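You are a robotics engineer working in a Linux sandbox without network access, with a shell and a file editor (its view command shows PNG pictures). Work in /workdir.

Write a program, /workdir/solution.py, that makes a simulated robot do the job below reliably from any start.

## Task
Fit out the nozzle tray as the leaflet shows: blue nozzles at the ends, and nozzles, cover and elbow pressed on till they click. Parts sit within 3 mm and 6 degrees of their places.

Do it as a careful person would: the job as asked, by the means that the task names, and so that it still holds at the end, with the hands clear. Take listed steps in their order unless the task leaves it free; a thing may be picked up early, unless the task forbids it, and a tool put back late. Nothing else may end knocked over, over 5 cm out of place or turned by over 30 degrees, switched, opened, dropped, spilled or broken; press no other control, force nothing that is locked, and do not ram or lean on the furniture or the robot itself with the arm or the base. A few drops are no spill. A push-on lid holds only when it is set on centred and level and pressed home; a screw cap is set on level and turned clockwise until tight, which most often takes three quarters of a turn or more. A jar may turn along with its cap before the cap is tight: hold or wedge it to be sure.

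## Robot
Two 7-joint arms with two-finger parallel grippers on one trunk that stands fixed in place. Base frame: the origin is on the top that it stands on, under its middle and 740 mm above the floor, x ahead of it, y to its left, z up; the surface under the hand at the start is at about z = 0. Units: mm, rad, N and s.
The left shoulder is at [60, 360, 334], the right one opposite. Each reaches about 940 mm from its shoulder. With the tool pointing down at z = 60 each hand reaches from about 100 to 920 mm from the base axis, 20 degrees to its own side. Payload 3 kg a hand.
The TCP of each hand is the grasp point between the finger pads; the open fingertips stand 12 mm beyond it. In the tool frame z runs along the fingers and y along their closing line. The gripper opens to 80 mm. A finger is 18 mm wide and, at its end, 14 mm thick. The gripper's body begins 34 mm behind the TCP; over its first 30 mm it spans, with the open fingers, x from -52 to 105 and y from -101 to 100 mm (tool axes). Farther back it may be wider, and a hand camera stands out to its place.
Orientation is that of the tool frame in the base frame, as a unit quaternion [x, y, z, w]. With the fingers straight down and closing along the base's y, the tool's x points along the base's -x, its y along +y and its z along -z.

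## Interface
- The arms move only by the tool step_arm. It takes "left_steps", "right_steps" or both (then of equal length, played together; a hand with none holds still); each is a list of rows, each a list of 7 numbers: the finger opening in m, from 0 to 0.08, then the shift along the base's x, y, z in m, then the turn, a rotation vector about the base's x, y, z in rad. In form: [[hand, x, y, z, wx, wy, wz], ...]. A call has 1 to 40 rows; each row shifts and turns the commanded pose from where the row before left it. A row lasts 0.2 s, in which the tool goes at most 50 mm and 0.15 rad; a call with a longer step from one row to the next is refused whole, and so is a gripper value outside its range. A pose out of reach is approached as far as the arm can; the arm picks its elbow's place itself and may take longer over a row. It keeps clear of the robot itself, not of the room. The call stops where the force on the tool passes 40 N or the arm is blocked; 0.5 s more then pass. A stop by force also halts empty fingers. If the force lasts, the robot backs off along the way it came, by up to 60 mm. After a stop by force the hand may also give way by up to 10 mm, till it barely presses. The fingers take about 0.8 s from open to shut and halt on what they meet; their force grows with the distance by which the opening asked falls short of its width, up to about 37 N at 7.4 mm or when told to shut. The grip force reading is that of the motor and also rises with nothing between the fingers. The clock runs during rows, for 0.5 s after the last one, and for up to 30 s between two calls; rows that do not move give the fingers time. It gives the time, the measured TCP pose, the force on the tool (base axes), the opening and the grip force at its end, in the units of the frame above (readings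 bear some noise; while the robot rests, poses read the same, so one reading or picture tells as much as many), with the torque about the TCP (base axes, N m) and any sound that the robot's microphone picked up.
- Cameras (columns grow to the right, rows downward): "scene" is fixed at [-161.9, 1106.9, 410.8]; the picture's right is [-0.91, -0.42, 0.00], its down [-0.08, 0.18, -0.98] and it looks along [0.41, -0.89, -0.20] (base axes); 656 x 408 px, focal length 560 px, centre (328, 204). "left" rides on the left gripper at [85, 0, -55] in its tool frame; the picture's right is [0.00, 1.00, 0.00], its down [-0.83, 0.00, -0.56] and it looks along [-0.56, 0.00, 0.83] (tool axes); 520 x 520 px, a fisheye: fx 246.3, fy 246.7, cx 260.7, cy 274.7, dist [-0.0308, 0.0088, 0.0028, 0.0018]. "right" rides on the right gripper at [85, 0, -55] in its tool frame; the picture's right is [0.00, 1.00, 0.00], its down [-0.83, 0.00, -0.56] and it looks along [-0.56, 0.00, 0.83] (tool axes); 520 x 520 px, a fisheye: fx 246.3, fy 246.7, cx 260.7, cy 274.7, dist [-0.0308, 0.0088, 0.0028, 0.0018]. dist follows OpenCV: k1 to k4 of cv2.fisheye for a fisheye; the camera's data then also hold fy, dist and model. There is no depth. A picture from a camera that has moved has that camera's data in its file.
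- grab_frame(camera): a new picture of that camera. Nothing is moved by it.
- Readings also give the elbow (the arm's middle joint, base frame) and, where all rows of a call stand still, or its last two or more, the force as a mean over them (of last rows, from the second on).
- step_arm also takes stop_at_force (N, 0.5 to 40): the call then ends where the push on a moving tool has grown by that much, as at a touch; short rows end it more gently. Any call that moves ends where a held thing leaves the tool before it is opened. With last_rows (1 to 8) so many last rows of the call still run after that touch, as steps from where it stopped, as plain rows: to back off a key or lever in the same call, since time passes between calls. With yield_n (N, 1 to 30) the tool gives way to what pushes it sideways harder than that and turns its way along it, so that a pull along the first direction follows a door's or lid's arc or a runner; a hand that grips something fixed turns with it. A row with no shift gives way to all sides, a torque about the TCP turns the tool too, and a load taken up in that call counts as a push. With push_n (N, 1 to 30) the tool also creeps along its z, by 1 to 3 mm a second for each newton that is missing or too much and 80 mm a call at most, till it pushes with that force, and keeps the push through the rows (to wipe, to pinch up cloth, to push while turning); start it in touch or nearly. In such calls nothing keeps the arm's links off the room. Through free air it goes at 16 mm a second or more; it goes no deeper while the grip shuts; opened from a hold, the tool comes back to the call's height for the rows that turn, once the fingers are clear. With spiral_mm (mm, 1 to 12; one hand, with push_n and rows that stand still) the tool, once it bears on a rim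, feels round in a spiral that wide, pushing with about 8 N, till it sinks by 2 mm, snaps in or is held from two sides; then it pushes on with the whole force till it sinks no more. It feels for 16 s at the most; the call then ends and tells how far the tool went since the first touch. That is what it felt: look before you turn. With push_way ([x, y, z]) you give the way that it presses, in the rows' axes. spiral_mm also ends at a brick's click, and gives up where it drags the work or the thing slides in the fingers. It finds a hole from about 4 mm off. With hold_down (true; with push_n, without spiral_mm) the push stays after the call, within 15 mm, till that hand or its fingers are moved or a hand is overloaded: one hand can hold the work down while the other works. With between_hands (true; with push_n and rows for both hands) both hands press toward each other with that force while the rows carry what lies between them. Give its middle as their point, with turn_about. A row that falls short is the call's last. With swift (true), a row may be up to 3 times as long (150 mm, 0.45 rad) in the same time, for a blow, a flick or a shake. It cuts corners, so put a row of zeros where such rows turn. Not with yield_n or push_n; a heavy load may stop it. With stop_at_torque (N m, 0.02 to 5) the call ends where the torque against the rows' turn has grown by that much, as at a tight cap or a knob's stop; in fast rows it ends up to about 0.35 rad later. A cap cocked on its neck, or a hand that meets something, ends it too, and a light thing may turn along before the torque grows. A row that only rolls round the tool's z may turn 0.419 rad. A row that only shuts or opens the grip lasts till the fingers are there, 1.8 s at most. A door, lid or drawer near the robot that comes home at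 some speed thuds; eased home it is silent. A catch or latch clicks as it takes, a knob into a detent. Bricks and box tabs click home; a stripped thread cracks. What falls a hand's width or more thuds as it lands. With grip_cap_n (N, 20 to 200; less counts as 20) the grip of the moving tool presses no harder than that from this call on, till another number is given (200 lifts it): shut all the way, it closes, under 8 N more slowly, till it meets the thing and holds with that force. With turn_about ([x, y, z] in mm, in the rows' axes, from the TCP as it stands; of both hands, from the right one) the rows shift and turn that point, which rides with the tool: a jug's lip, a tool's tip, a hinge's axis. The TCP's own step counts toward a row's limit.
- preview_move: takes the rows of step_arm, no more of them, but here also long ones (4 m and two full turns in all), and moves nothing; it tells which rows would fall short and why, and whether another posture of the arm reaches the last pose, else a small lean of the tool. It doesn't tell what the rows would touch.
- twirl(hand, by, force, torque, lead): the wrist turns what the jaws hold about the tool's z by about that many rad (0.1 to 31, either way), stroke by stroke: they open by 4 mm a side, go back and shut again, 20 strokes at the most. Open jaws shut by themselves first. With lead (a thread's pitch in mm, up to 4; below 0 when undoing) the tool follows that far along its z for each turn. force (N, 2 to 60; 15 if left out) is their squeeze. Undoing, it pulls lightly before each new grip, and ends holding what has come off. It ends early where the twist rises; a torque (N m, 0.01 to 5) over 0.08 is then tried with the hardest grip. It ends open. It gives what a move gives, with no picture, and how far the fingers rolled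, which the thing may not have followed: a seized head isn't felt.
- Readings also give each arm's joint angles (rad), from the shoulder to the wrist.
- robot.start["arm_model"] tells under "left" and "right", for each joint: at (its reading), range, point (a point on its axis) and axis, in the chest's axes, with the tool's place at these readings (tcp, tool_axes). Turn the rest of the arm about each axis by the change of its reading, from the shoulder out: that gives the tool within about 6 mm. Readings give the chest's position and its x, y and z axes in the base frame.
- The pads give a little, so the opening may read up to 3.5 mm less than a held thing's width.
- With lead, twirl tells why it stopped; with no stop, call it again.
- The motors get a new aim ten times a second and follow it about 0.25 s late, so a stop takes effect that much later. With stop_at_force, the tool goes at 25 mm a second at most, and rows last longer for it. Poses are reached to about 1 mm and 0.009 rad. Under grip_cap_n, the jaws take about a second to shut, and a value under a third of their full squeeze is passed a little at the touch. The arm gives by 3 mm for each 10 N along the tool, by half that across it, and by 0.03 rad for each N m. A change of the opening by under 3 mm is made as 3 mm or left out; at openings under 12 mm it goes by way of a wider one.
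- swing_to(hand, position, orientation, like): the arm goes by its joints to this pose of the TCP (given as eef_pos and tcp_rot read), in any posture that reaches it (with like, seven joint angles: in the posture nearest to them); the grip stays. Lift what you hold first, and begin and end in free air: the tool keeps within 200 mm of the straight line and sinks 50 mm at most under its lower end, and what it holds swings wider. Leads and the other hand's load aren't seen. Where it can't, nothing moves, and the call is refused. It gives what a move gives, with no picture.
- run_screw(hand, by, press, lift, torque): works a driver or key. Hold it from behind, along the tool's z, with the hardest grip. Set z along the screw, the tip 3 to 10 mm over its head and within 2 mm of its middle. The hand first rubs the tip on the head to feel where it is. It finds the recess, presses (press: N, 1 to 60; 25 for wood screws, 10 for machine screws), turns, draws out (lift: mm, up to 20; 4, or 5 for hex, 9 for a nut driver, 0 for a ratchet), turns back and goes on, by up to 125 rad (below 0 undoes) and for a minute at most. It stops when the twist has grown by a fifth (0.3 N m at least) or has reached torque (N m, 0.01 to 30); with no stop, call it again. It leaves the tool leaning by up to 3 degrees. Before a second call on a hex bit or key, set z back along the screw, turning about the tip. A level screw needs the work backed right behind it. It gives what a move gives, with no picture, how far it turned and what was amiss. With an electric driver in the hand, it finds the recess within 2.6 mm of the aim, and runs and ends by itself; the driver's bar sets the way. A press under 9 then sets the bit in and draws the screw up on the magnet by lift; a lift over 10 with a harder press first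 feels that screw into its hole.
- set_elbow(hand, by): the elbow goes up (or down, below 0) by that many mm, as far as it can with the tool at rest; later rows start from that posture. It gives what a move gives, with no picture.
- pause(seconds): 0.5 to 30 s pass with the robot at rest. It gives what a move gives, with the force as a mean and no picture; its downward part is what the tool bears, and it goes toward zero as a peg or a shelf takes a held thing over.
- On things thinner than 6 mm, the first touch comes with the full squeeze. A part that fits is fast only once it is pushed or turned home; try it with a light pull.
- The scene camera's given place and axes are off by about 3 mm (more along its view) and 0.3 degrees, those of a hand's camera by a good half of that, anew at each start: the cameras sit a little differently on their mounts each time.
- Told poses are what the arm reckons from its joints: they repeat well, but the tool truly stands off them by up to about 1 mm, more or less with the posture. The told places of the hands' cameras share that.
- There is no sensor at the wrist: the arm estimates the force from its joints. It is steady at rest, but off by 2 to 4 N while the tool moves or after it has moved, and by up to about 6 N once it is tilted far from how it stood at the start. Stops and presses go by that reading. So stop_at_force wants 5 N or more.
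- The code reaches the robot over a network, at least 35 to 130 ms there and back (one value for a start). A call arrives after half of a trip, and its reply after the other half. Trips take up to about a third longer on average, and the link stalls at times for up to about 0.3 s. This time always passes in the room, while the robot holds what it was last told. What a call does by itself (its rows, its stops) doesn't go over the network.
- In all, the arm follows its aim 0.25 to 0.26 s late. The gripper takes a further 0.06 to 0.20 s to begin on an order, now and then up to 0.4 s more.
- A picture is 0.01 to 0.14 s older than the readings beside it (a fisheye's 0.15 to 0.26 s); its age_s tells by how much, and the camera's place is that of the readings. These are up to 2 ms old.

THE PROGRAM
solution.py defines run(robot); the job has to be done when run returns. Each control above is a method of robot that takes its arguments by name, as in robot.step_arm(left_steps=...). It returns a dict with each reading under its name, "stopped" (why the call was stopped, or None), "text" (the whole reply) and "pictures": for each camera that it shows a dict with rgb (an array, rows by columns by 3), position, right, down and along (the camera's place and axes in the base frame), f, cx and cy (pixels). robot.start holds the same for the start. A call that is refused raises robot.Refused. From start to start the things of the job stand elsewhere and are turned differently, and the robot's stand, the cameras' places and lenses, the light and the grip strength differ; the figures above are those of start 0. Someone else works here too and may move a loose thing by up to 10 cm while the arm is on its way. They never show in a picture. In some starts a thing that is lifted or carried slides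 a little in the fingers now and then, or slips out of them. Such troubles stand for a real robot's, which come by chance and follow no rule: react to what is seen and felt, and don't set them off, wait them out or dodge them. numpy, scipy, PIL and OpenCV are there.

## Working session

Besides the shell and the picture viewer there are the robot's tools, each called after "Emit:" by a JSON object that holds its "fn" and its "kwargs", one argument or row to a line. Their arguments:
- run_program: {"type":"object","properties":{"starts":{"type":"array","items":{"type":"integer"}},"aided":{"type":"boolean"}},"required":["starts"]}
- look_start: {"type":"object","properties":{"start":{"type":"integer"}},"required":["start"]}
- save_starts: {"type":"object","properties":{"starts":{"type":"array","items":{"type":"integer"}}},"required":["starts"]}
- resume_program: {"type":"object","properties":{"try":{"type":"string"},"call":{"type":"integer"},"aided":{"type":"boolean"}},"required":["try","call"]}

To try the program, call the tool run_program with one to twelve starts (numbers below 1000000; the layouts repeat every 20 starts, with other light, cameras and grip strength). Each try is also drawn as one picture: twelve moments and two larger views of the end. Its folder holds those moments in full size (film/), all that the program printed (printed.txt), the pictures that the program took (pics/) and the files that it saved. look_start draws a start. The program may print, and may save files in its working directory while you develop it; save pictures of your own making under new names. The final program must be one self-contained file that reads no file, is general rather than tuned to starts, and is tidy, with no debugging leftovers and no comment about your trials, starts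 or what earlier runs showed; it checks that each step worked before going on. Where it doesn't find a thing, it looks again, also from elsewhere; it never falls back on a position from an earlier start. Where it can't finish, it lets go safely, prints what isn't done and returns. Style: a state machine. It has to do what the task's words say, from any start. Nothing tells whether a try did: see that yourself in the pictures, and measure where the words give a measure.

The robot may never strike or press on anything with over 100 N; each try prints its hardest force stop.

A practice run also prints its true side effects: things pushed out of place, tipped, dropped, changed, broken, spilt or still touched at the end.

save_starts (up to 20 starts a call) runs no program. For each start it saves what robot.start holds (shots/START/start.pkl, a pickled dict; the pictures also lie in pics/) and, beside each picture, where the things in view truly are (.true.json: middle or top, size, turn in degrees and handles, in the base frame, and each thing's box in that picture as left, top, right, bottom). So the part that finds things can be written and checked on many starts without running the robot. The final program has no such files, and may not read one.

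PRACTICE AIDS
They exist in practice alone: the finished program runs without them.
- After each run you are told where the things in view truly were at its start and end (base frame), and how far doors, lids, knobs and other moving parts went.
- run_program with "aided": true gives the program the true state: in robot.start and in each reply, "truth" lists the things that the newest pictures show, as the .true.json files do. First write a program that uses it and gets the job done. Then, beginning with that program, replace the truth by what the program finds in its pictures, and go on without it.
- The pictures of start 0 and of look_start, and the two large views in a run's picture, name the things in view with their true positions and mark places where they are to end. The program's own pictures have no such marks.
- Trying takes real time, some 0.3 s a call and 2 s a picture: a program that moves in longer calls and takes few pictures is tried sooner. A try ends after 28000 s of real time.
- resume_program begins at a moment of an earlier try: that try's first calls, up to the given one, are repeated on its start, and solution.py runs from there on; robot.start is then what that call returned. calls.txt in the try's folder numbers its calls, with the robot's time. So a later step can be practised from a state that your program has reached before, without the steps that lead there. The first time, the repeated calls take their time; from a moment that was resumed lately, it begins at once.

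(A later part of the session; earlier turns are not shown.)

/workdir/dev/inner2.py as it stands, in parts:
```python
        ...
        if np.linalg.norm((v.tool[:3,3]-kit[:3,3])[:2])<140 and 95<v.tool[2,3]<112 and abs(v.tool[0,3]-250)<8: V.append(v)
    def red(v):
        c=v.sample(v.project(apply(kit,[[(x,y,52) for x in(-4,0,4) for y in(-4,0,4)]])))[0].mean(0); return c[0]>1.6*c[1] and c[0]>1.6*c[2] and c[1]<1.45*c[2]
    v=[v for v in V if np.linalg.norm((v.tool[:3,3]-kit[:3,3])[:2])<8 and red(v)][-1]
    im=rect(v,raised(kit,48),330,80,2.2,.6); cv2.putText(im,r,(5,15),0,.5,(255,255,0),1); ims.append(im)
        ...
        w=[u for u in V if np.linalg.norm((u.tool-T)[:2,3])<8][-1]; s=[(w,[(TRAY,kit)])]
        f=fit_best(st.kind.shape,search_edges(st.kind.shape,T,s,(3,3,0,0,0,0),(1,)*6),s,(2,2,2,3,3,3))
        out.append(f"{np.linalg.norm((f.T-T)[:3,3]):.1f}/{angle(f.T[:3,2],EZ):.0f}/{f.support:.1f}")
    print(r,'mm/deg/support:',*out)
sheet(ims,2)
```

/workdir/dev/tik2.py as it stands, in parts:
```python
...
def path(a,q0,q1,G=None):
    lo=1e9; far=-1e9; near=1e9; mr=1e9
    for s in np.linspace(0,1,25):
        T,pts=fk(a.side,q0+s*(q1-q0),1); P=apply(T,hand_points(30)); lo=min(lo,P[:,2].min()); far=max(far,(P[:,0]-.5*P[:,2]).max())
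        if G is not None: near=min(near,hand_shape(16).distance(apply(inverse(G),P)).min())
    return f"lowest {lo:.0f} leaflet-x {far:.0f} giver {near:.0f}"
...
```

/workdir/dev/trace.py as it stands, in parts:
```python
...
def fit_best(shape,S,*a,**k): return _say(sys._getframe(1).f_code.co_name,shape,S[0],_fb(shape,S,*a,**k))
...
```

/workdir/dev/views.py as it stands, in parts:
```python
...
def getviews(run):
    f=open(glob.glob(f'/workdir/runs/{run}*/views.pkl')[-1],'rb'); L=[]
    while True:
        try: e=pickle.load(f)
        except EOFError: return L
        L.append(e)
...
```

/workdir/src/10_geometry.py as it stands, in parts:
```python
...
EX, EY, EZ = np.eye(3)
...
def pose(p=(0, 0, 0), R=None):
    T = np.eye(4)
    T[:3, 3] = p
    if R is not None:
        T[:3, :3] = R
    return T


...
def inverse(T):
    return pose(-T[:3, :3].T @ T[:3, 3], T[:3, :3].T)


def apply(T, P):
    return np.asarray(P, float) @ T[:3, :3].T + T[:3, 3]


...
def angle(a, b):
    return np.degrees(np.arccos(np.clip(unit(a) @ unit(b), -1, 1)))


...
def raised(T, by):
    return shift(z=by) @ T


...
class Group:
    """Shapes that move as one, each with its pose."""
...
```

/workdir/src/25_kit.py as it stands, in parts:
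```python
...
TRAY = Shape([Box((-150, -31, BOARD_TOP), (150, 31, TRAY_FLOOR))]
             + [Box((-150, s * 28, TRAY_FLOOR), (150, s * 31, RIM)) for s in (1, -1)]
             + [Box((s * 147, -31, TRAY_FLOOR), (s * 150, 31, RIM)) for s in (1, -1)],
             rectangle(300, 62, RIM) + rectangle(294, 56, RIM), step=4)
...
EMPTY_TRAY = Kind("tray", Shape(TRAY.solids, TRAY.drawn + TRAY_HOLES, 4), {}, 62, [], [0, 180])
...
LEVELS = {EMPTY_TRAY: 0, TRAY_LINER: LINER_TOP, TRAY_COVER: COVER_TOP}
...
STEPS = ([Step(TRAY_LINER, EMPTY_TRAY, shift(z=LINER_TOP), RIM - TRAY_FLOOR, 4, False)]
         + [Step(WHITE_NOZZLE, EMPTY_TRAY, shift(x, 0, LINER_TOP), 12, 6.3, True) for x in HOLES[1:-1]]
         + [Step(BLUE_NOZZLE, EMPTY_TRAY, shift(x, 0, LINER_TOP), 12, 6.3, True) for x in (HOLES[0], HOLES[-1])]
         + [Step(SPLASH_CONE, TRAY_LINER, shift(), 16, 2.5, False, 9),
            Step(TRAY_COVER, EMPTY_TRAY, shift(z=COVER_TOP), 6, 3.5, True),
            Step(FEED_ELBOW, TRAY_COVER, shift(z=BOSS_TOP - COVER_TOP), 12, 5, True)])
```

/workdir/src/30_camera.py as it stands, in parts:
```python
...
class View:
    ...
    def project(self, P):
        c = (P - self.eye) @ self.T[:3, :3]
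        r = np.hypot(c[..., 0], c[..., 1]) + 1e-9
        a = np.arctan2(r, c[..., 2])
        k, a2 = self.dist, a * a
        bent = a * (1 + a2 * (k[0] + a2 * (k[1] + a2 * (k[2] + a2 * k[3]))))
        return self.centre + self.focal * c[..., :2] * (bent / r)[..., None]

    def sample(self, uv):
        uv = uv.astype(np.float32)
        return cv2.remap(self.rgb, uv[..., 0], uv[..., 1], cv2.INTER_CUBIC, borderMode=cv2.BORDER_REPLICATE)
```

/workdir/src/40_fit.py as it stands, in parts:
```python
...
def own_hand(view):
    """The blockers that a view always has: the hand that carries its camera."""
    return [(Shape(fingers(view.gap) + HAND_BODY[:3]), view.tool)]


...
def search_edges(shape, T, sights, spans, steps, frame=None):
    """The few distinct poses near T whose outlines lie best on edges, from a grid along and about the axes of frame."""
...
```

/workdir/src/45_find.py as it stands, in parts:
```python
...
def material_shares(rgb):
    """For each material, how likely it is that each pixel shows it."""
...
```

```bash
cd /workdir/dev; rm -f ../v/a.png; python - <<'E'
s=open('inner2.py').read()
a=s.index("    def red(v):"); b=s.index("    v=[v for v in V if")
s=s[:a]+"    def red(v): return material_shares(v.sample(v.project(apply(kit,[[(x,y,52) for x in(-4,0,4) for y in(-4,0,4)]]))))['red'].mean()>0.5\n"+s[b:]
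s=s.replace("    v=[v for v in V if","    if not any(np.linalg.norm((v.tool[:3,3]-kit[:3,3])[:2])<8 and red(v) for v in V): print(r,'no cone view',[v.tool[:3,3] for v in V]); continue\n    v=[v for v in V if")
open('inner2.py','w').write(s)
E
PYTHONPATH=.:$PYTHONPATH python inner2.py 071 2>&1 | cut -c1-600
```

```text
071_start6000 mm/deg/support: 1.3/1/0.7 1.1/2/0.8 1.9/2/0.8 1.5/2/0.8 1.2/1/0.6 1.8/1/0.8 1.8/1/0.9
071_start6002 mm/deg/support: 1.6/3/0.8 0.4/2/0.8 0.6/2/0.8 0.5/2/0.8 1.4/2/0.7 1.1/3/0.8 1.4/0/0.9
071_start6004 mm/deg/support: 1.9/2/0.8 1.9/1/0.7 1.6/2/0.7 1.8/1/0.8 0.7/1/0.7 1.6/3/0.7 2.0/1/0.9
071_start6006 mm/deg/support: 1.7/1/0.8 1.8/1/0.9 2.2/1/0.8 1.1/0/0.8 2.8/2/0.8 2.0/1/0.9 2.7/1/0.9
071_start6007 mm/deg/support: 1.9/1/0.8 1.1/2/0.7 2.7/2/0.9 2.2/0/0.9 1.2/1/0.7 2.4/1/0.9 3.8/1/0.9
071_start6008 mm/deg/support: 2.5/2/0.7 3.0/3/0.7 0.3/1/0.9 0.8/1/0.9 1.7/1/0.8 0.5/1/0.9 1.3/1/0.9
071_start6009 mm/deg/support: 1.4/4/0.8 1.7/1/0.9 3.7/2/0.7 1.9/1/0.8 1.9/3/0.7 2.1/2/0.9 2.4/0/0.9
071_start6012 mm/deg/support: 2.6/2/0.7 1.9/3/0.7 1.4/1/0.8 0.9/2/0.7 2.0/1/0.7 1.3/3/0.8 1.5/0/0.8
071_start6013 mm/deg/support: 1.6/0/0.8 1.1/0/0.8 1.6/4/0.7 1.5/3/0.6 2.8/2/0.9 1.7/2/0.7 2.8/1/0.9
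071_start6015 mm/deg/support: 1.7/3/0.6 1.0/1/0.8 1.0/1/0.8 1.1/1/0.8 2.4/1/0.8 0.7/1/0.8 2.7/2/0.9
071_start6016 mm/deg/support: 0.9/1/0.8 1.0/1/0.8 0.6/0/0.9 0.8/1/0.8 1.8/2/0.8 0.7/1/0.9 1.4/0/0.9
071_start6017 mm/deg/support: 1.9/1/0.9 0.7/1/0.7 0.9/0/0.9 0.3/2/0.7 0.7/1/0.7 0.9/3/0.7 2.0/1/0.9
```

View /workdir/v/a.png

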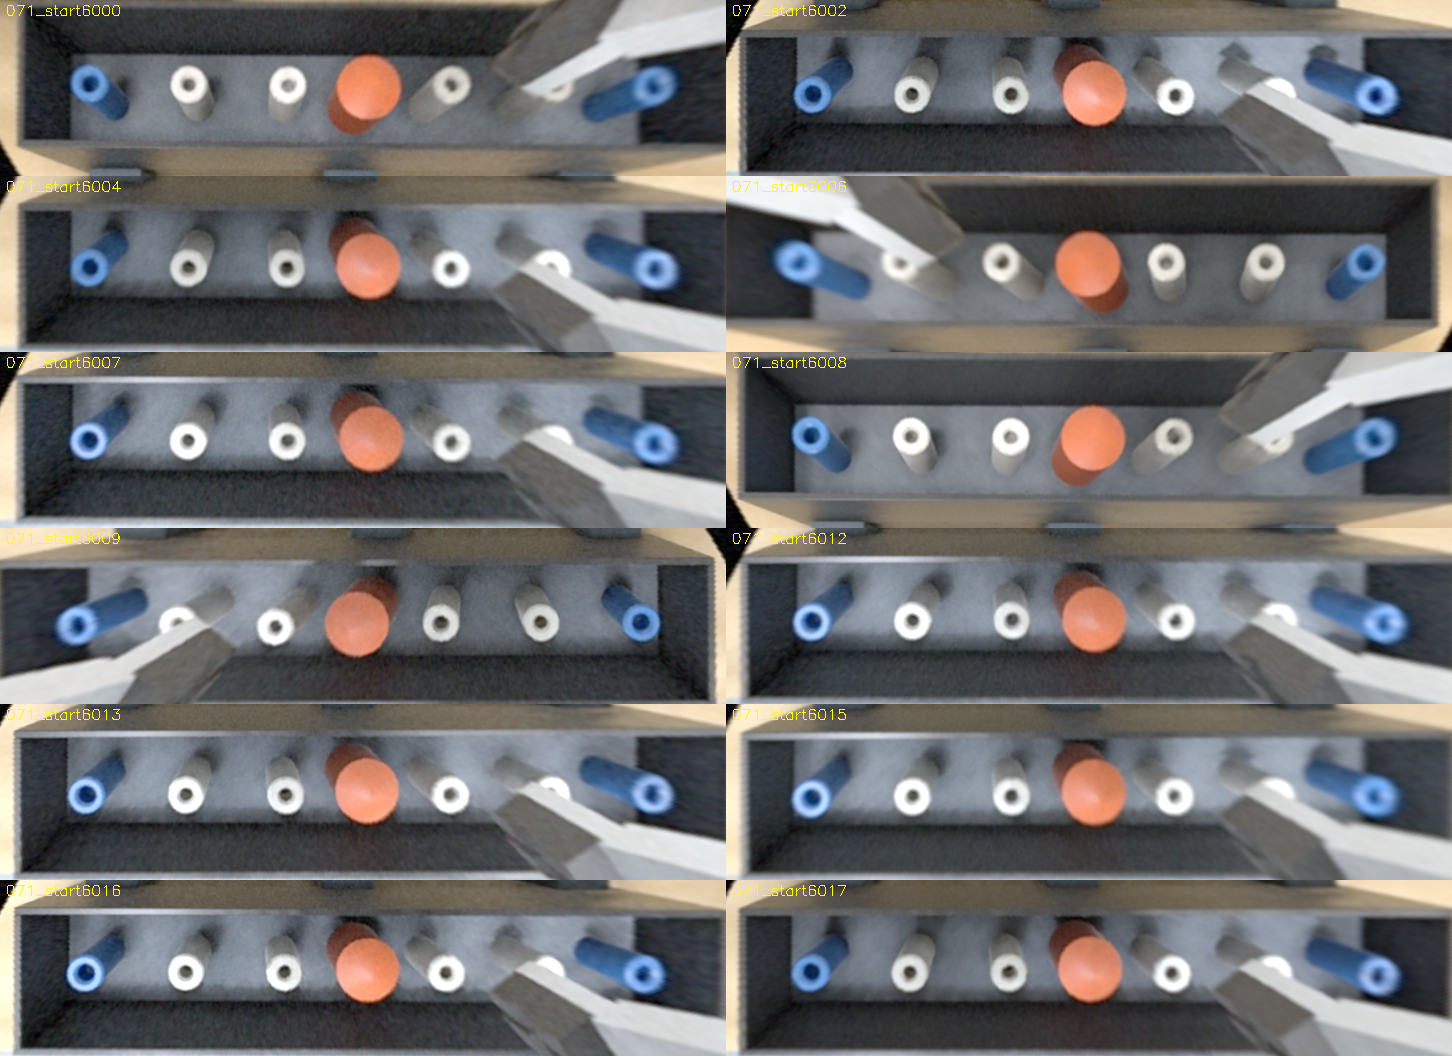

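```bash
cd /workdir/dev; python - <<'E'
s=open('inner2.py').read()
a=s.index("        f=fit_best(st.kind.shape"); b=s.index("    print(r,'mm/deg")
s=s[:a]+'''        n=[i for i,q in enumerate(STEPS) if q is st][0]
        others=[(q.kind.shape,raised(q.seat,LEVELS[q.base])) for q in STEPS[:n]]
        w.gap=50; G=Group([(EMPTY_TRAY.shape,pose())]+others); ss=[(w,own_hand(w)+[(st.kind.shape,T)])]
        k=fit_best(G,search_edges(G,kit,ss,(4,4,0,0,0,0),(1,)*6),ss,(3,3,2,.3,.3,.6)).T
        T=k@inverse(kit)@T; s=[(w,[(TRAY,k)]+[(a,k@b) for a,b in others[1:]]+own_hand(w))]
        f=fit_best(st.kind.shape,search_edges(st.kind.shape,T,s,(3,3,0,0,0,0),(1,)*6),s,(2,2,2,3,3,3))
        out.append(f"{np.linalg.norm((f.T-T)[:3,3]):.1f}({(f.T-T)[2,3]:+.1f})/{angle(f.T[:3,2],EZ):.0f}")
'''+s[b:].replace("mm/deg/support","mm(dz)/deg")
open('inner2.py','w').write(s)
E
PYTHONPATH=.:$PYTHONPATH python inner2.py 071 2>&1 | cut -c1-300; cd ..; grep -c . runs/071*/printed.txt; grep -l "not both" runs/071*/printed.txt; cat runs/071_start6008/printed.txt | cut -c1-120
```

```text
071_start6000 mm(dz)/deg: 1.5(-1.2)/1 0.8(-0.5)/2 1.3(-0.5)/2 1.3(+1.2)/2 1.0(-0.7)/1 0.7(+0.2)/1 1.1(+1.1)/1
071_start6002 mm(dz)/deg: 1.2(-1.0)/3 0.5(-0.1)/2 0.6(-0.0)/1 0.5(+0.4)/2 1.3(-1.0)/2 0.6(-0.4)/3 1.7(+1.2)/0
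071_start6004 mm(dz)/deg: 0.4(-0.4)/2 0.7(+0.2)/0 0.5(-0.4)/2 0.5(+0.1)/1 0.4(+0.1)/1 0.9(+0.8)/3 1.8(+1.6)/1
071_start6006 mm(dz)/deg: 0.7(+0.5)/1 0.5(+0.2)/1 0.8(-0.5)/0 0.6(+0.3)/0 0.7(-0.2)/2 0.8(-0.5)/2 2.4(+1.7)/1
071_start6007 mm(dz)/deg: 0.1(-0.1)/1 1.2(-1.0)/2 0.8(+0.7)/2 1.2(+1.2)/0 0.6(+0.4)/1 0.8(+0.0)/1 2.1(+1.3)/1
071_start6008 mm(dz)/deg: 1.6(-1.3)/2 1.9(-1.6)/3 0.4(+0.1)/1 0.5(+0.3)/1 0.7(+0.4)/1 0.3(+0.1)/1 1.7(+1.6)/1
071_start6009 mm(dz)/deg: 1.3(-1.2)/4 0.7(+0.7)/1 1.7(-1.6)/2 0.6(+0.3)/1 0.8(-0.5)/2 0.5(+0.2)/2 1.8(+1.1)/1
071_start6012 mm(dz)/deg: 2.0(-1.1)/3 0.9(-0.8)/3 0.6(-0.3)/1 0.4(-0.1)/2 1.0(+0.1)/1 1.2(+1.0)/3 1.5(+1.4)/1
071_start6013 mm(dz)/deg: 0.5(+0.0)/0 0.8(+0.6)/0 0.7(-0.0)/4 1.5(-0.9)/4 1.4(-0.7)/1 0.4(+0.3)/1 1.6(+1.1)/0
071_start6015 mm(dz)/deg: 1.7(-1.4)/2 0.4(+0.4)/1 0.2(+0.1)/1 0.8(+0.7)/1 1.2(-0.1)/1 0.7(+0.7)/1 2.5(+1.9)/2
071_start6016 mm(dz)/deg: 0.6(-0.2)/1 0.2(+0.1)/1 0.3(+0.2)/1 0.7(+0.7)/1 1.3(-0.4)/2 0.4(+0.3)/1 2.2(+1.2)/0
071_start6017 mm(dz)/deg: 1.0(+0.9)/1 0.4(-0.1)/2 0.6(+0.4)/0 0.4(-0.2)/2 0.5(-0.1)/1 1.3(+0.3)/3 2.1(+1.5)/1
runs/071_start6000/printed.txt:1
runs/071_start6002/printed.txt:1
runs/071_start6004/printed.txt:1
runs/071_start6006/printed.txt:1
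runs/071_start6007/printed.txt:1
runs/071_start6008/printed.txt:4
runs/071_start6009/printed.txt:3
runs/071_start6012/printed.txt:1
runs/071_start6013/printed.txt:1
runs/071_start6015/printed.txt:2
runs/071_start6016/printed.txt:2
runs/071_start6017/printed.txt:5
white nozzle: the left arm was halted: stopped in row 1 (left hand): the held thing left the tool; the commanded pose is
white nozzle: the fingers closed to 6.7 mm, not on 32 mm
blue nozzle: the right arm was halted: stopped in row 6 (right hand): the held thing left the tool; the commanded pose i
The tray is fitted out.
```

View /workdir/runs/071_start6017/film.png

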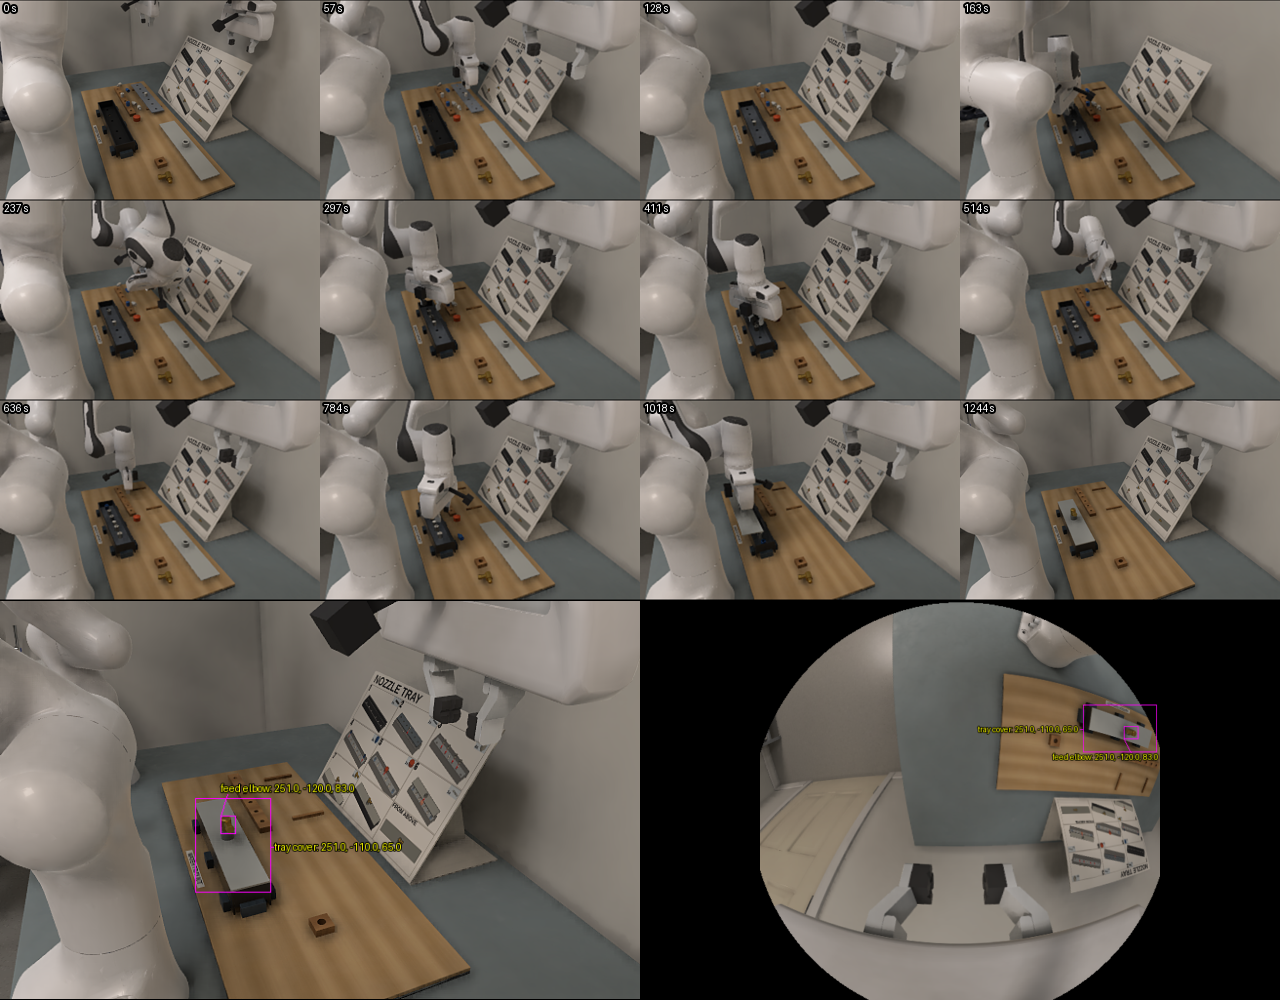

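```bash
cd /workdir/dev; cat > /tmp/c11.py <<'E'
from db import *
import os,collections
c=collections.Counter()
for d in sorted(glob.glob('/workdir/runs/05[0-4]*')):
    if not os.path.exists(d+'/views.pkl'): continue
    L=[e for e in getviews(os.path.basename(d)) if e['label']=='check' and e['truth'] and e['part'][0]=='cone']
    for t in (L[-1]['truth'] if L else []):
        if t['name']=='splash cone': c[(t['centre'][2],t['tilt'],tuple(t.get('size',())))]+=1
print(c)
E
PYTHONPATH=.:$PYTHONPATH python /tmp/c11.py; cd ..; md5sum solution.py
```

```text
Counter({(45.0, 0, (28.0, 28.0, 22.0)): 4})
5c9d413992dec970354c5044b520b9c3  solution.py
```

Emit:
{"fn": "run_program", "kwargs": {
  "starts": [7001,7003,7005,7010,7011,7014,7018,7019,7004,7007,7016,7009]
}}

```text
start 7001: the program ran to its end; ended at 1288 s after 577 calls; force stops 0; side effects: none; picture: runs/072_start7001/film.png
truly, at the start (base frame, mm): tray liner middle [440.0, 80.0, 30.0], turned -90.0 degrees; splash cone middle [509.0, -21.0, 14.0], turned 89.0 degrees; white drip nozzle middle [355.0, 237.0, 20.0], turned -169.0 degrees; white drip nozzle middle [311.0, 107.0, 20.0], turned 161.0 degrees; blue drip nozzle middle [378.0, 186.0, 20.0], turned 62.0 degrees; white drip nozzle middle [340.0, 68.0, 28.0], turned -90.0 degrees; white drip nozzle middle [388.0, -19.0, 20.0], turned 44.0 degrees; blue drip nozzle middle [366.0, 34.0, 20.0], turned -17.0 degrees; tray cover middle [440.0, -300.0, 25.0], turned -90.0 degrees; feed elbow middle [371.0, -398.0, 20.0], turned 97.0 degrees; tray leaflet middle [620.0, -110.0, 133.0], turned -90.0 degrees; tray kit board middle [335.0, -110.0, 16.0], turned -90.0 degrees
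truly, at the end (base frame, mm): tray cover middle [250.0, -111.0, 65.0], turned -90.0 degrees; feed elbow middle [250.0, -121.0, 83.0], turned -90.0 degrees
white nozzle: it is not under the hand
blue nozzle: the right arm was halted: stopped in row 5 (right hand): the held thing left the tool; the commanded pose is now the measured one
elbow: the right arm was halted: stopped in row 16 (right hand): the held thing left the tool; the commanded pose is now the measured one
The tray is fitted out.

start 7003: the program ran to its end; ended at 952 s after 444 calls; force stops 0; side effects: none; picture: runs/072_start7003/film.png
truly, at the start (base frame, mm): tray liner middle [440.0, 80.0, 30.0], turned -90.0 degrees; splash cone middle [330.0, -259.0, 23.0], turned -105.0 degrees; white drip nozzle middle [366.0, 232.0, 20.0], turned -21.0 degrees; white drip nozzle middle [340.0, 112.0, 28.0], turned -90.0 degrees; blue drip nozzle middle [340.0, 156.0, 28.0], turned -90.0 degrees; white drip nozzle middle [367.0, 69.0, 20.0], turned 160.0 degrees; white drip nozzle middle [340.0, -20.0, 28.0], turned -90.0 degrees; blue drip nozzle middle [340.0, 24.0, 28.0], turned -90.0 degrees; tray cover middle [468.0, -248.0, 25.0], turned -87.0 degrees; feed elbow middle [390.0, -420.0, 20.0], turned -85.0 degrees; tray leaflet middle [623.0, -105.0, 133.0], turned -89.0 degrees; tray kit board middle [335.0, -110.0, 16.0], turned -90.0 degrees
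truly, at the end (base frame, mm): tray cover middle [250.0, -110.0, 65.0], turned -90.0 degrees; feed elbow middle [250.0, -120.0, 83.0], turned -90.0 degrees
white nozzle: it is not under the hand
The tray is fitted out.

start 7005: the program ran to its end; ended at 964 s after 487 calls; force stops 0; side effects: none; picture: runs/072_start7005/film.png
truly, at the start (base frame, mm): tray liner middle [440.0, 80.0, 30.0], turned -90.0 degrees; splash cone middle [375.0, -191.0, 23.0], turned 151.0 degrees; white drip nozzle middle [340.0, 200.0, 28.0], turned -90.0 degrees; white drip nozzle middle [340.0, 112.0, 28.0], turned -90.0 degrees; blue drip nozzle middle [311.0, 153.0, 20.0], turned -114.0 degrees; white drip nozzle middle [377.0, 56.0, 20.0], turned 145.0 degrees; white drip nozzle middle [366.0, -45.0, 20.0], turned -143.0 degrees; blue drip nozzle middle [381.0, -5.0, 20.0], turned -73.0 degrees; tray cover middle [440.0, -300.0, 25.0], turned -90.0 degrees; feed elbow middle [362.0, -434.0, 20.0], turned -114.0 degrees; tray leaflet middle [622.0, -52.0, 133.0], turned -93.0 degrees; tray kit board middle [335.0, -110.0, 16.0], turned -90.0 degrees
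truly, at the end (base frame, mm): tray cover middle [250.0, -110.0, 65.0], turned -90.0 degrees; feed elbow middle [250.0, -120.0, 83.0], turned -90.0 degrees
The tray is fitted out.

start 7010: the program ran to its end; ended at 1025 s after 524 calls; force stops 0; side effects: none; picture: runs/072_start7010/film.png
truly, at the start (base frame, mm): tray liner middle [440.0, 80.0, 30.0], turned -90.0 degrees; splash cone middle [350.0, -168.0, 23.0], turned 67.0 degrees; white drip nozzle middle [370.0, 236.0, 20.0], turned 87.0 degrees; white drip nozzle middle [384.0, 130.0, 20.0], turned 31.0 degrees; blue drip nozzle middle [309.0, 174.0, 20.0], turned 126.0 degrees; white drip nozzle middle [362.0, 56.0, 20.0], turned 103.0 degrees; white drip nozzle middle [347.0, -92.0, 20.0], turned 129.0 degrees; blue drip nozzle middle [375.0, -4.0, 20.0], turned 65.0 degrees; tray cover middle [440.0, -300.0, 25.0], turned -90.0 degrees; feed elbow middle [374.0, -339.0, 20.0], turned -8.0 degrees; tray leaflet middle [628.0, -131.0, 133.0], turned -89.0 degrees; tray kit board middle [335.0, -110.0, 16.0], turned -90.0 degrees; nozzle tray middle [250.0, -110.0, 35.0], turned -90.0 degrees
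truly, at the end (base frame, mm): tray cover middle [250.0, -111.0, 65.0], turned -90.0 degrees; feed elbow middle [250.0, -121.0, 83.0], turned -90.0 degrees
The tray is fitted out.

start 7011: the program ran to its end; ended at 951 s after 470 calls; force stops 0; side effects: none; picture: runs/072_start7011/film.png
truly, at the start (base frame, mm): tray liner middle [440.0, 80.0, 30.0], turned -90.0 degrees; splash cone middle [325.0, -142.0, 23.0], turned -173.0 degrees; white drip nozzle middle [334.0, 240.0, 20.0], turned 160.0 degrees; white drip nozzle middle [340.0, 112.0, 28.0], turned -90.0 degrees; blue drip nozzle middle [315.0, 185.0, 20.0], turned 51.0 degrees; white drip nozzle middle [340.0, 68.0, 28.0], turned -90.0 degrees; white drip nozzle middle [343.0, -89.0, 20.0], turned -87.0 degrees; blue drip nozzle middle [336.0, -61.0, 20.0], turned -38.0 degrees; tray cover middle [440.0, -300.0, 25.0], turned -90.0 degrees; feed elbow middle [371.0, -404.0, 20.0], turned 52.0 degrees; tray leaflet middle [615.0, -154.0, 133.0], turned -91.0 degrees; tray kit board middle [335.0, -110.0, 16.0], turned -90.0 degrees; nozzle tray middle [250.0, -110.0, 35.0], turned -90.0 degrees
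truly, at the end (base frame, mm): tray cover middle [251.0, -110.0, 65.0], turned -90.0 degrees; feed elbow middle [251.0, -120.0, 83.0], turned -90.0 degrees
The tray is fitted out.

start 7014: the program ran to its end; ended at 1176 s after 512 calls; force stops 0; side effects: none; picture: runs/072_start7014/film.png
truly, at the start (base frame, mm): tray liner middle [440.0, 180.0, 30.0], turned -90.0 degrees; splash cone middle [334.0, -192.0, 23.0], turned -27.0 degrees; white drip nozzle middle [367.0, 291.0, 20.0], turned -142.0 degrees; white drip nozzle middle [387.0, 238.0, 20.0], turned -118.0 degrees; blue drip nozzle middle [311.0, 276.0, 20.0], turned -121.0 degrees; white drip nozzle middle [340.0, 168.0, 28.0], turned -90.0 degrees; white drip nozzle middle [353.0, 22.0, 20.0], turned 45.0 degrees; blue drip nozzle middle [360.0, 47.0, 20.0], turned -161.0 degrees; tray cover middle [440.0, -200.0, 25.0], turned -90.0 degrees; feed elbow middle [368.0, -310.0, 20.0], turned -116.0 degrees; tray leaflet middle [618.0, -9.0, 133.0], turned -91.0 degrees; tray kit board middle [335.0, -10.0, 16.0], turned -90.0 degrees; nozzle tray middle [250.0, -10.0, 35.0], turned -90.0 degrees
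truly, at the end (base frame, mm): tray cover middle [251.0, -10.0, 65.0], turned -90.0 degrees; feed elbow middle [251.0, -20.0, 83.0], turned -90.0 degrees
The tray is fitted out.

start 7018: the program ran to its end; ended at 1258 s after 539 calls; force stops 0; side effects: none; picture: runs/072_start7018/film.png
truly, at the start (base frame, mm): tray liner middle [440.0, 80.0, 30.0], turned -90.0 degrees; splash cone middle [350.0, -269.0, 23.0], turned -24.0 degrees; white drip nozzle middle [360.0, 235.0, 20.0], turned 45.0 degrees; white drip nozzle middle [311.0, 101.0, 20.0], turned 95.0 degrees; blue drip nozzle middle [383.0, 177.0, 20.0], turned 119.0 degrees; white drip nozzle middle [391.0, 72.0, 20.0], turned 69.0 degrees; white drip nozzle middle [389.0, 10.0, 20.0], turned 53.0 degrees; blue drip nozzle middle [340.0, 24.0, 28.0], turned -90.0 degrees; tray cover middle [417.0, -243.0, 25.0], turned 91.0 degrees; feed elbow middle [336.0, -373.0, 20.0], turned 25.0 degrees; tray leaflet middle [620.0, -34.0, 133.0], turned -91.0 degrees
truly, at the end (base frame, mm): tray cover middle [251.0, -111.0, 65.0], turned 90.0 degrees; feed elbow middle [251.0, -121.0, 83.0], turned -90.0 degrees
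white nozzle: it is not where it was seen
elbow: the right arm was halted: stopped in row 5 (right hand): the held thing left the tool; the commanded pose is now the measured one
The tray is fitted out.

start 7019: the program ran to its end; ended at 883 s after 459 calls; force stops 0; side effects: none; picture: runs/072_start7019/film.png
truly, at the start (base frame, mm): tray liner middle [440.0, 80.0, 30.0], turned -90.0 degrees; splash cone middle [332.0, -193.0, 23.0], turned -156.0 degrees; white drip nozzle middle [347.0, 240.0, 20.0], turned -74.0 degrees; white drip nozzle middle [340.0, 112.0, 28.0], turned -90.0 degrees; blue drip nozzle middle [374.0, 137.0, 20.0], turned 60.0 degrees; white drip nozzle middle [388.0, 76.0, 20.0], turned -19.0 degrees; white drip nozzle middle [359.0, -79.0, 20.0], turned -41.0 degrees; blue drip nozzle middle [380.0, 28.0, 20.0], turned 55.0 degrees; tray cover middle [440.0, -300.0, 25.0], turned -90.0 degrees; feed elbow middle [384.0, -352.0, 20.0], turned -85.0 degrees; tray leaflet middle [614.0, -61.0, 133.0], turned -90.0 degrees; tray kit board middle [335.0, -110.0, 16.0], turned -90.0 degrees; nozzle tray middle [250.0, -110.0, 35.0], turned -90.0 degrees
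truly, at the end (base frame, mm): tray cover middle [250.0, -111.0, 65.0], turned -90.0 degrees; feed elbow middle [250.0, -121.0, 83.0], turned -90.0 degrees
The tray is fitted out.

start 7004: the program ran to its end; ended at 1006 s after 481 calls; force stops 0; side effects: none; picture: runs/072_start7004/film.png
truly, at the start (base frame, mm): tray liner middle [440.0, 80.0, 30.0], turned -90.0 degrees; splash cone middle [344.0, -275.0, 23.0], turned -73.0 degrees; white drip nozzle middle [318.0, 254.0, 20.0], turned 25.0 degrees; white drip nozzle middle [370.0, 121.0, 20.0], turned 78.0 degrees; blue drip nozzle middle [340.0, 156.0, 28.0], turned -90.0 degrees; white drip nozzle middle [385.0, 89.0, 20.0], turned -6.0 degrees; white drip nozzle middle [331.0, -63.0, 20.0], turned 86.0 degrees; blue drip nozzle middle [340.0, 24.0, 28.0], turned -90.0 degrees; tray cover middle [442.0, -246.0, 25.0], turned -94.0 degrees; feed elbow middle [373.0, -333.0, 20.0], turned -71.0 degrees; tray leaflet middle [612.0, -103.0, 133.0], turned -90.0 degrees; tray kit board middle [335.0, -110.0, 16.0], turned -90.0 degrees; nozzle tray middle [250.0, -110.0, 35.0], turned -90.0 degrees
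truly, at the end (base frame, mm): tray cover middle [251.0, -110.0, 65.0], turned -90.0 degrees; feed elbow middle [251.0, -120.0, 83.0], turned -90.0 degrees
white nozzle: it is not under the hand
The tray is fitted out.

start 7007: the program ran to its end; ended at 1423 s after 614 calls; force stops 0; side effects: none; picture: runs/072_start7007/film.png
truly, at the start (base frame, mm): tray liner middle [440.0, 80.0, 30.0], turned -90.0 degrees; splash cone middle [381.0, -78.0, 23.0], turned 85.0 degrees; white drip nozzle middle [270.0, 377.0, 8.0], turned -42.0 degrees; white drip nozzle middle [310.0, 133.0, 20.0], turned 96.0 degrees; blue drip nozzle middle [385.0, 167.0, 20.0], turned 31.0 degrees; white drip nozzle middle [386.0, 40.0, 20.0], turned 169.0 degrees; white drip nozzle middle [364.0, -22.0, 20.0], turned 7.0 degrees; blue drip nozzle middle [364.0, 10.0, 20.0], turned 147.0 degrees; tray cover middle [464.0, -300.0, 25.0], turned -94.0 degrees; feed elbow middle [326.0, -376.0, 20.0], turned 81.0 degrees; tray leaflet middle [626.0, -123.0, 133.0], turned -89.0 degrees; tray kit board middle [335.0, -110.0, 16.0], turned -90.0 degrees; nozzle tray middle [250.0, -110.0, 35.0], turned -90.0 degrees
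truly, at the end (base frame, mm): tray cover middle [250.0, -111.0, 65.0], turned -90.0 degrees; feed elbow middle [250.0, -121.0, 83.0], turned -91.0 degrees
blue nozzle: it is not under the hand
The tray is fitted out.

start 7016: the program ran to its end; ended at 1143 s after 548 calls; force stops 0; side effects: none; picture: runs/072_start7016/film.png
truly, at the start (base frame, mm): tray liner middle [440.0, -20.0, 30.0], turned -90.0 degrees; splash cone middle [330.0, -410.0, 23.0], turned 2.0 degrees; white drip nozzle middle [340.0, 154.0, 20.0], turned 175.0 degrees; white drip nozzle middle [315.0, 60.0, 20.0], turned 49.0 degrees; blue drip nozzle middle [369.0, 97.0, 20.0], turned -11.0 degrees; white drip nozzle middle [377.0, -31.0, 20.0], turned -128.0 degrees; white drip nozzle middle [381.0, -107.0, 20.0], turned 130.0 degrees; blue drip nozzle middle [340.0, -76.0, 28.0], turned -90.0 degrees; tray cover middle [440.0, -400.0, 25.0], turned -90.0 degrees; feed elbow middle [348.0, -489.0, 20.0], turned 142.0 degrees; tray leaflet middle [626.0, -249.0, 133.0], turned -90.0 degrees; tray kit board middle [335.0, -210.0, 16.0], turned -90.0 degrees
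truly, at the end (base frame, mm): tray cover middle [251.0, -211.0, 65.0], turned -90.0 degrees; feed elbow middle [251.0, -221.0, 83.0], turned -90.0 degrees
The tray is fitted out.

start 7009: the program ran to its end; ended at 1020 s after 455 calls; force stops 1, the hardest at 40 N; side effects: none; picture: runs/072_start7009/film.png
truly, at the start (base frame, mm): tray liner middle [440.0, 180.0, 30.0], turned -90.0 degrees; splash cone middle [381.0, -1.0, 23.0], turned 32.0 degrees; white drip nozzle middle [363.0, 277.0, 20.0], turned 152.0 degrees; white drip nozzle middle [340.0, 212.0, 28.0], turned -90.0 degrees; blue drip nozzle middle [370.0, 243.0, 20.0], turned -44.0 degrees; white drip nozzle middle [340.0, 168.0, 28.0], turned -90.0 degrees; white drip nozzle middle [373.0, 92.0, 20.0], turned -81.0 degrees; blue drip nozzle middle [340.0, 124.0, 28.0], turned -90.0 degrees; tray cover middle [440.0, -200.0, 25.0], turned -90.0 degrees; feed elbow middle [365.0, -262.0, 20.0], turned -124.0 degrees; tray leaflet middle [621.0, -19.0, 133.0], turned -92.0 degrees; tray kit board middle [335.0, -10.0, 16.0], turned -90.0 degrees; nozzle tray middle [250.0, -10.0, 35.0], turned -90.0 degrees
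truly, at the end (base frame, mm): tray cover middle [251.0, -10.0, 65.0], turned -90.0 degrees; feed elbow middle [251.0, -20.0, 83.0], turned -90.0 degrees
white nozzle: the right arm was halted: stopped in row 11 (right hand): the held thing left the tool; the commanded pose is now the measured one
The tray is fitted out.
```

```bash
cd /workdir/dev; rm -f ../v/a.png; PYTHONPATH=.:$PYTHONPATH python inner2.py 072 2>&1 | cut -c1-300; cd ..; md5sum solution.py runs/07[12]*/solution.py | cut -d' ' -f1 | uniq -c; echo "missed clicks: $(cat runs/07[12]*/printed.txt | grep -c 'not both')"; echo "slips:"; grep -c "left the tool\|slipped" runs/07[12]*/printed.txt | grep -v ":0"; echo "not found where seen:"; grep -c "not under\|not where" runs/07[12]*/printed.txt | grep -v ":0"
```

```text
072_start7001 mm(dz)/deg: 1.4(-0.5)/3 0.7(-0.3)/3 1.1(+0.9)/1 1.0(+0.9)/1 1.2(-0.2)/1 1.1(+0.9)/0 1.4(+1.2)/1
072_start7003 mm(dz)/deg: 1.4(-1.0)/3 0.9(-0.2)/1 0.3(+0.2)/1 0.3(+0.1)/1 0.4(+0.2)/1 0.8(+0.7)/1 1.0(+1.0)/0
072_start7004 mm(dz)/deg: 0.6(-0.3)/2 0.4(+0.0)/0 1.3(+1.3)/3 0.2(+0.1)/1 1.1(+0.9)/0 0.8(+0.5)/2 1.3(+1.3)/1
072_start7005 mm(dz)/deg: 1.0(-0.4)/3 0.8(+0.2)/1 0.3(+0.2)/1 0.2(+0.2)/0 0.8(-0.7)/1 0.7(+0.3)/2 1.5(+1.5)/1
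072_start7007 mm(dz)/deg: 0.6(+0.5)/0 0.6(+0.2)/0 0.9(-0.6)/2 0.3(-0.2)/1 1.0(+0.3)/1 0.5(-0.3)/2 1.5(+1.3)/1
072_start7009 mm(dz)/deg: 1.5(+0.3)/1 0.7(-0.2)/1 1.6(-1.0)/2 1.0(+0.9)/2 1.0(-0.8)/1 0.5(+0.4)/2 1.8(+1.7)/1
072_start7010 mm(dz)/deg: 1.3(-1.0)/3 1.1(-0.9)/2 1.1(-0.0)/0 0.4(+0.3)/0 0.5(-0.4)/0 0.9(+0.6)/1 1.3(+1.2)/1
072_start7011 mm(dz)/deg: 0.8(-0.6)/2 1.7(-1.4)/2 0.7(-0.0)/1 0.6(+0.5)/1 0.9(-0.7)/1 0.6(+0.5)/2 1.2(+1.2)/1
072_start7014 mm(dz)/deg: 0.3(-0.0)/2 0.8(+0.7)/0 0.9(+0.7)/1 0.9(+0.4)/2 1.0(-0.8)/1 0.9(+0.7)/1 2.1(+1.4)/1
072_start7016 mm(dz)/deg: 0.7(+0.5)/0 0.8(+0.6)/2 0.5(-0.4)/1 1.0(-0.8)/3 1.2(-0.8)/1 0.4(-0.2)/1 1.7(+1.0)/1
072_start7018 mm(dz)/deg: 0.6(-0.3)/2 0.8(-0.6)/2 0.4(+0.3)/0 0.7(+0.4)/1 0.8(+0.1)/1 0.6(+0.1)/1 1.7(+0.9)/1
072_start7019 mm(dz)/deg: 0.6(-0.5)/1 0.6(+0.3)/0 0.8(+0.4)/1 0.5(+0.1)/1 0.9(-0.4)/0 0.5(-0.4)/1 1.5(+1.3)/1
     25 5c9d413992dec970354c5044b520b9c3
missed clicks: 0
slips:
runs/071_start6008/printed.txt:2
runs/071_start6017/printed.txt:4
runs/072_start7001/printed.txt:2
runs/072_start7009/printed.txt:1
runs/072_start7018/printed.txt:1
not found where seen:
runs/071_start6009/printed.txt:1
runs/071_start6015/printed.txt:1
runs/071_start6016/printed.txt:1
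runs/072_start7001/printed.txt:1
runs/072_start7003/printed.txt:1
runs/072_start7004/printed.txt:1
runs/072_start7007/printed.txt:1
runs/072_start7018/printed.txt:1
```

View /workdir/v/a.png

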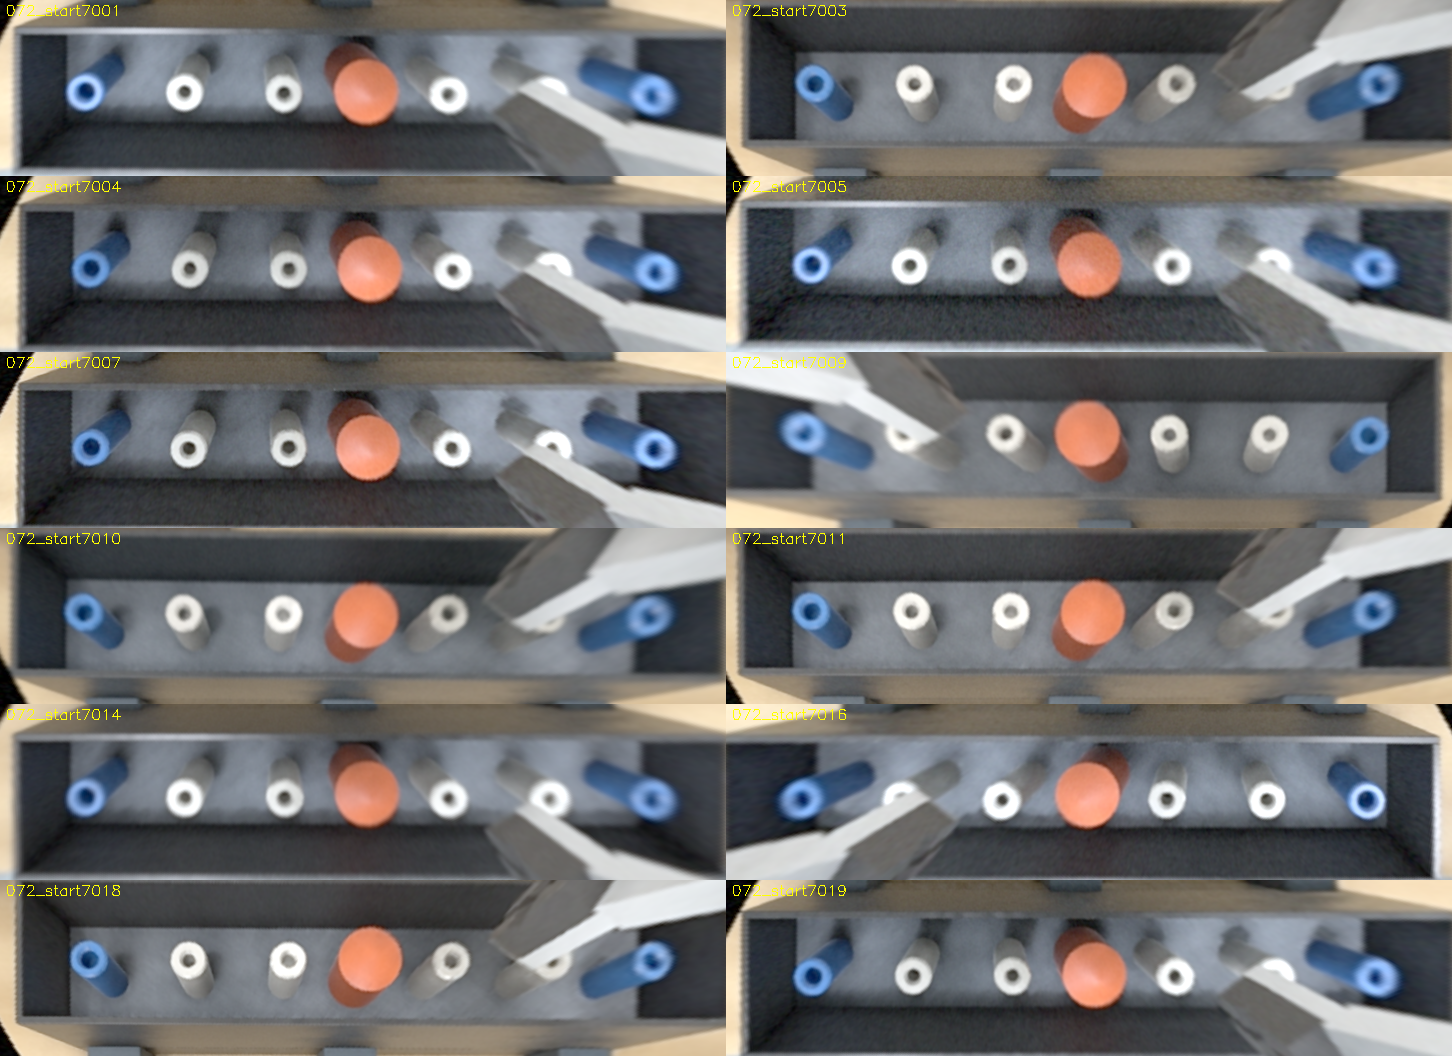

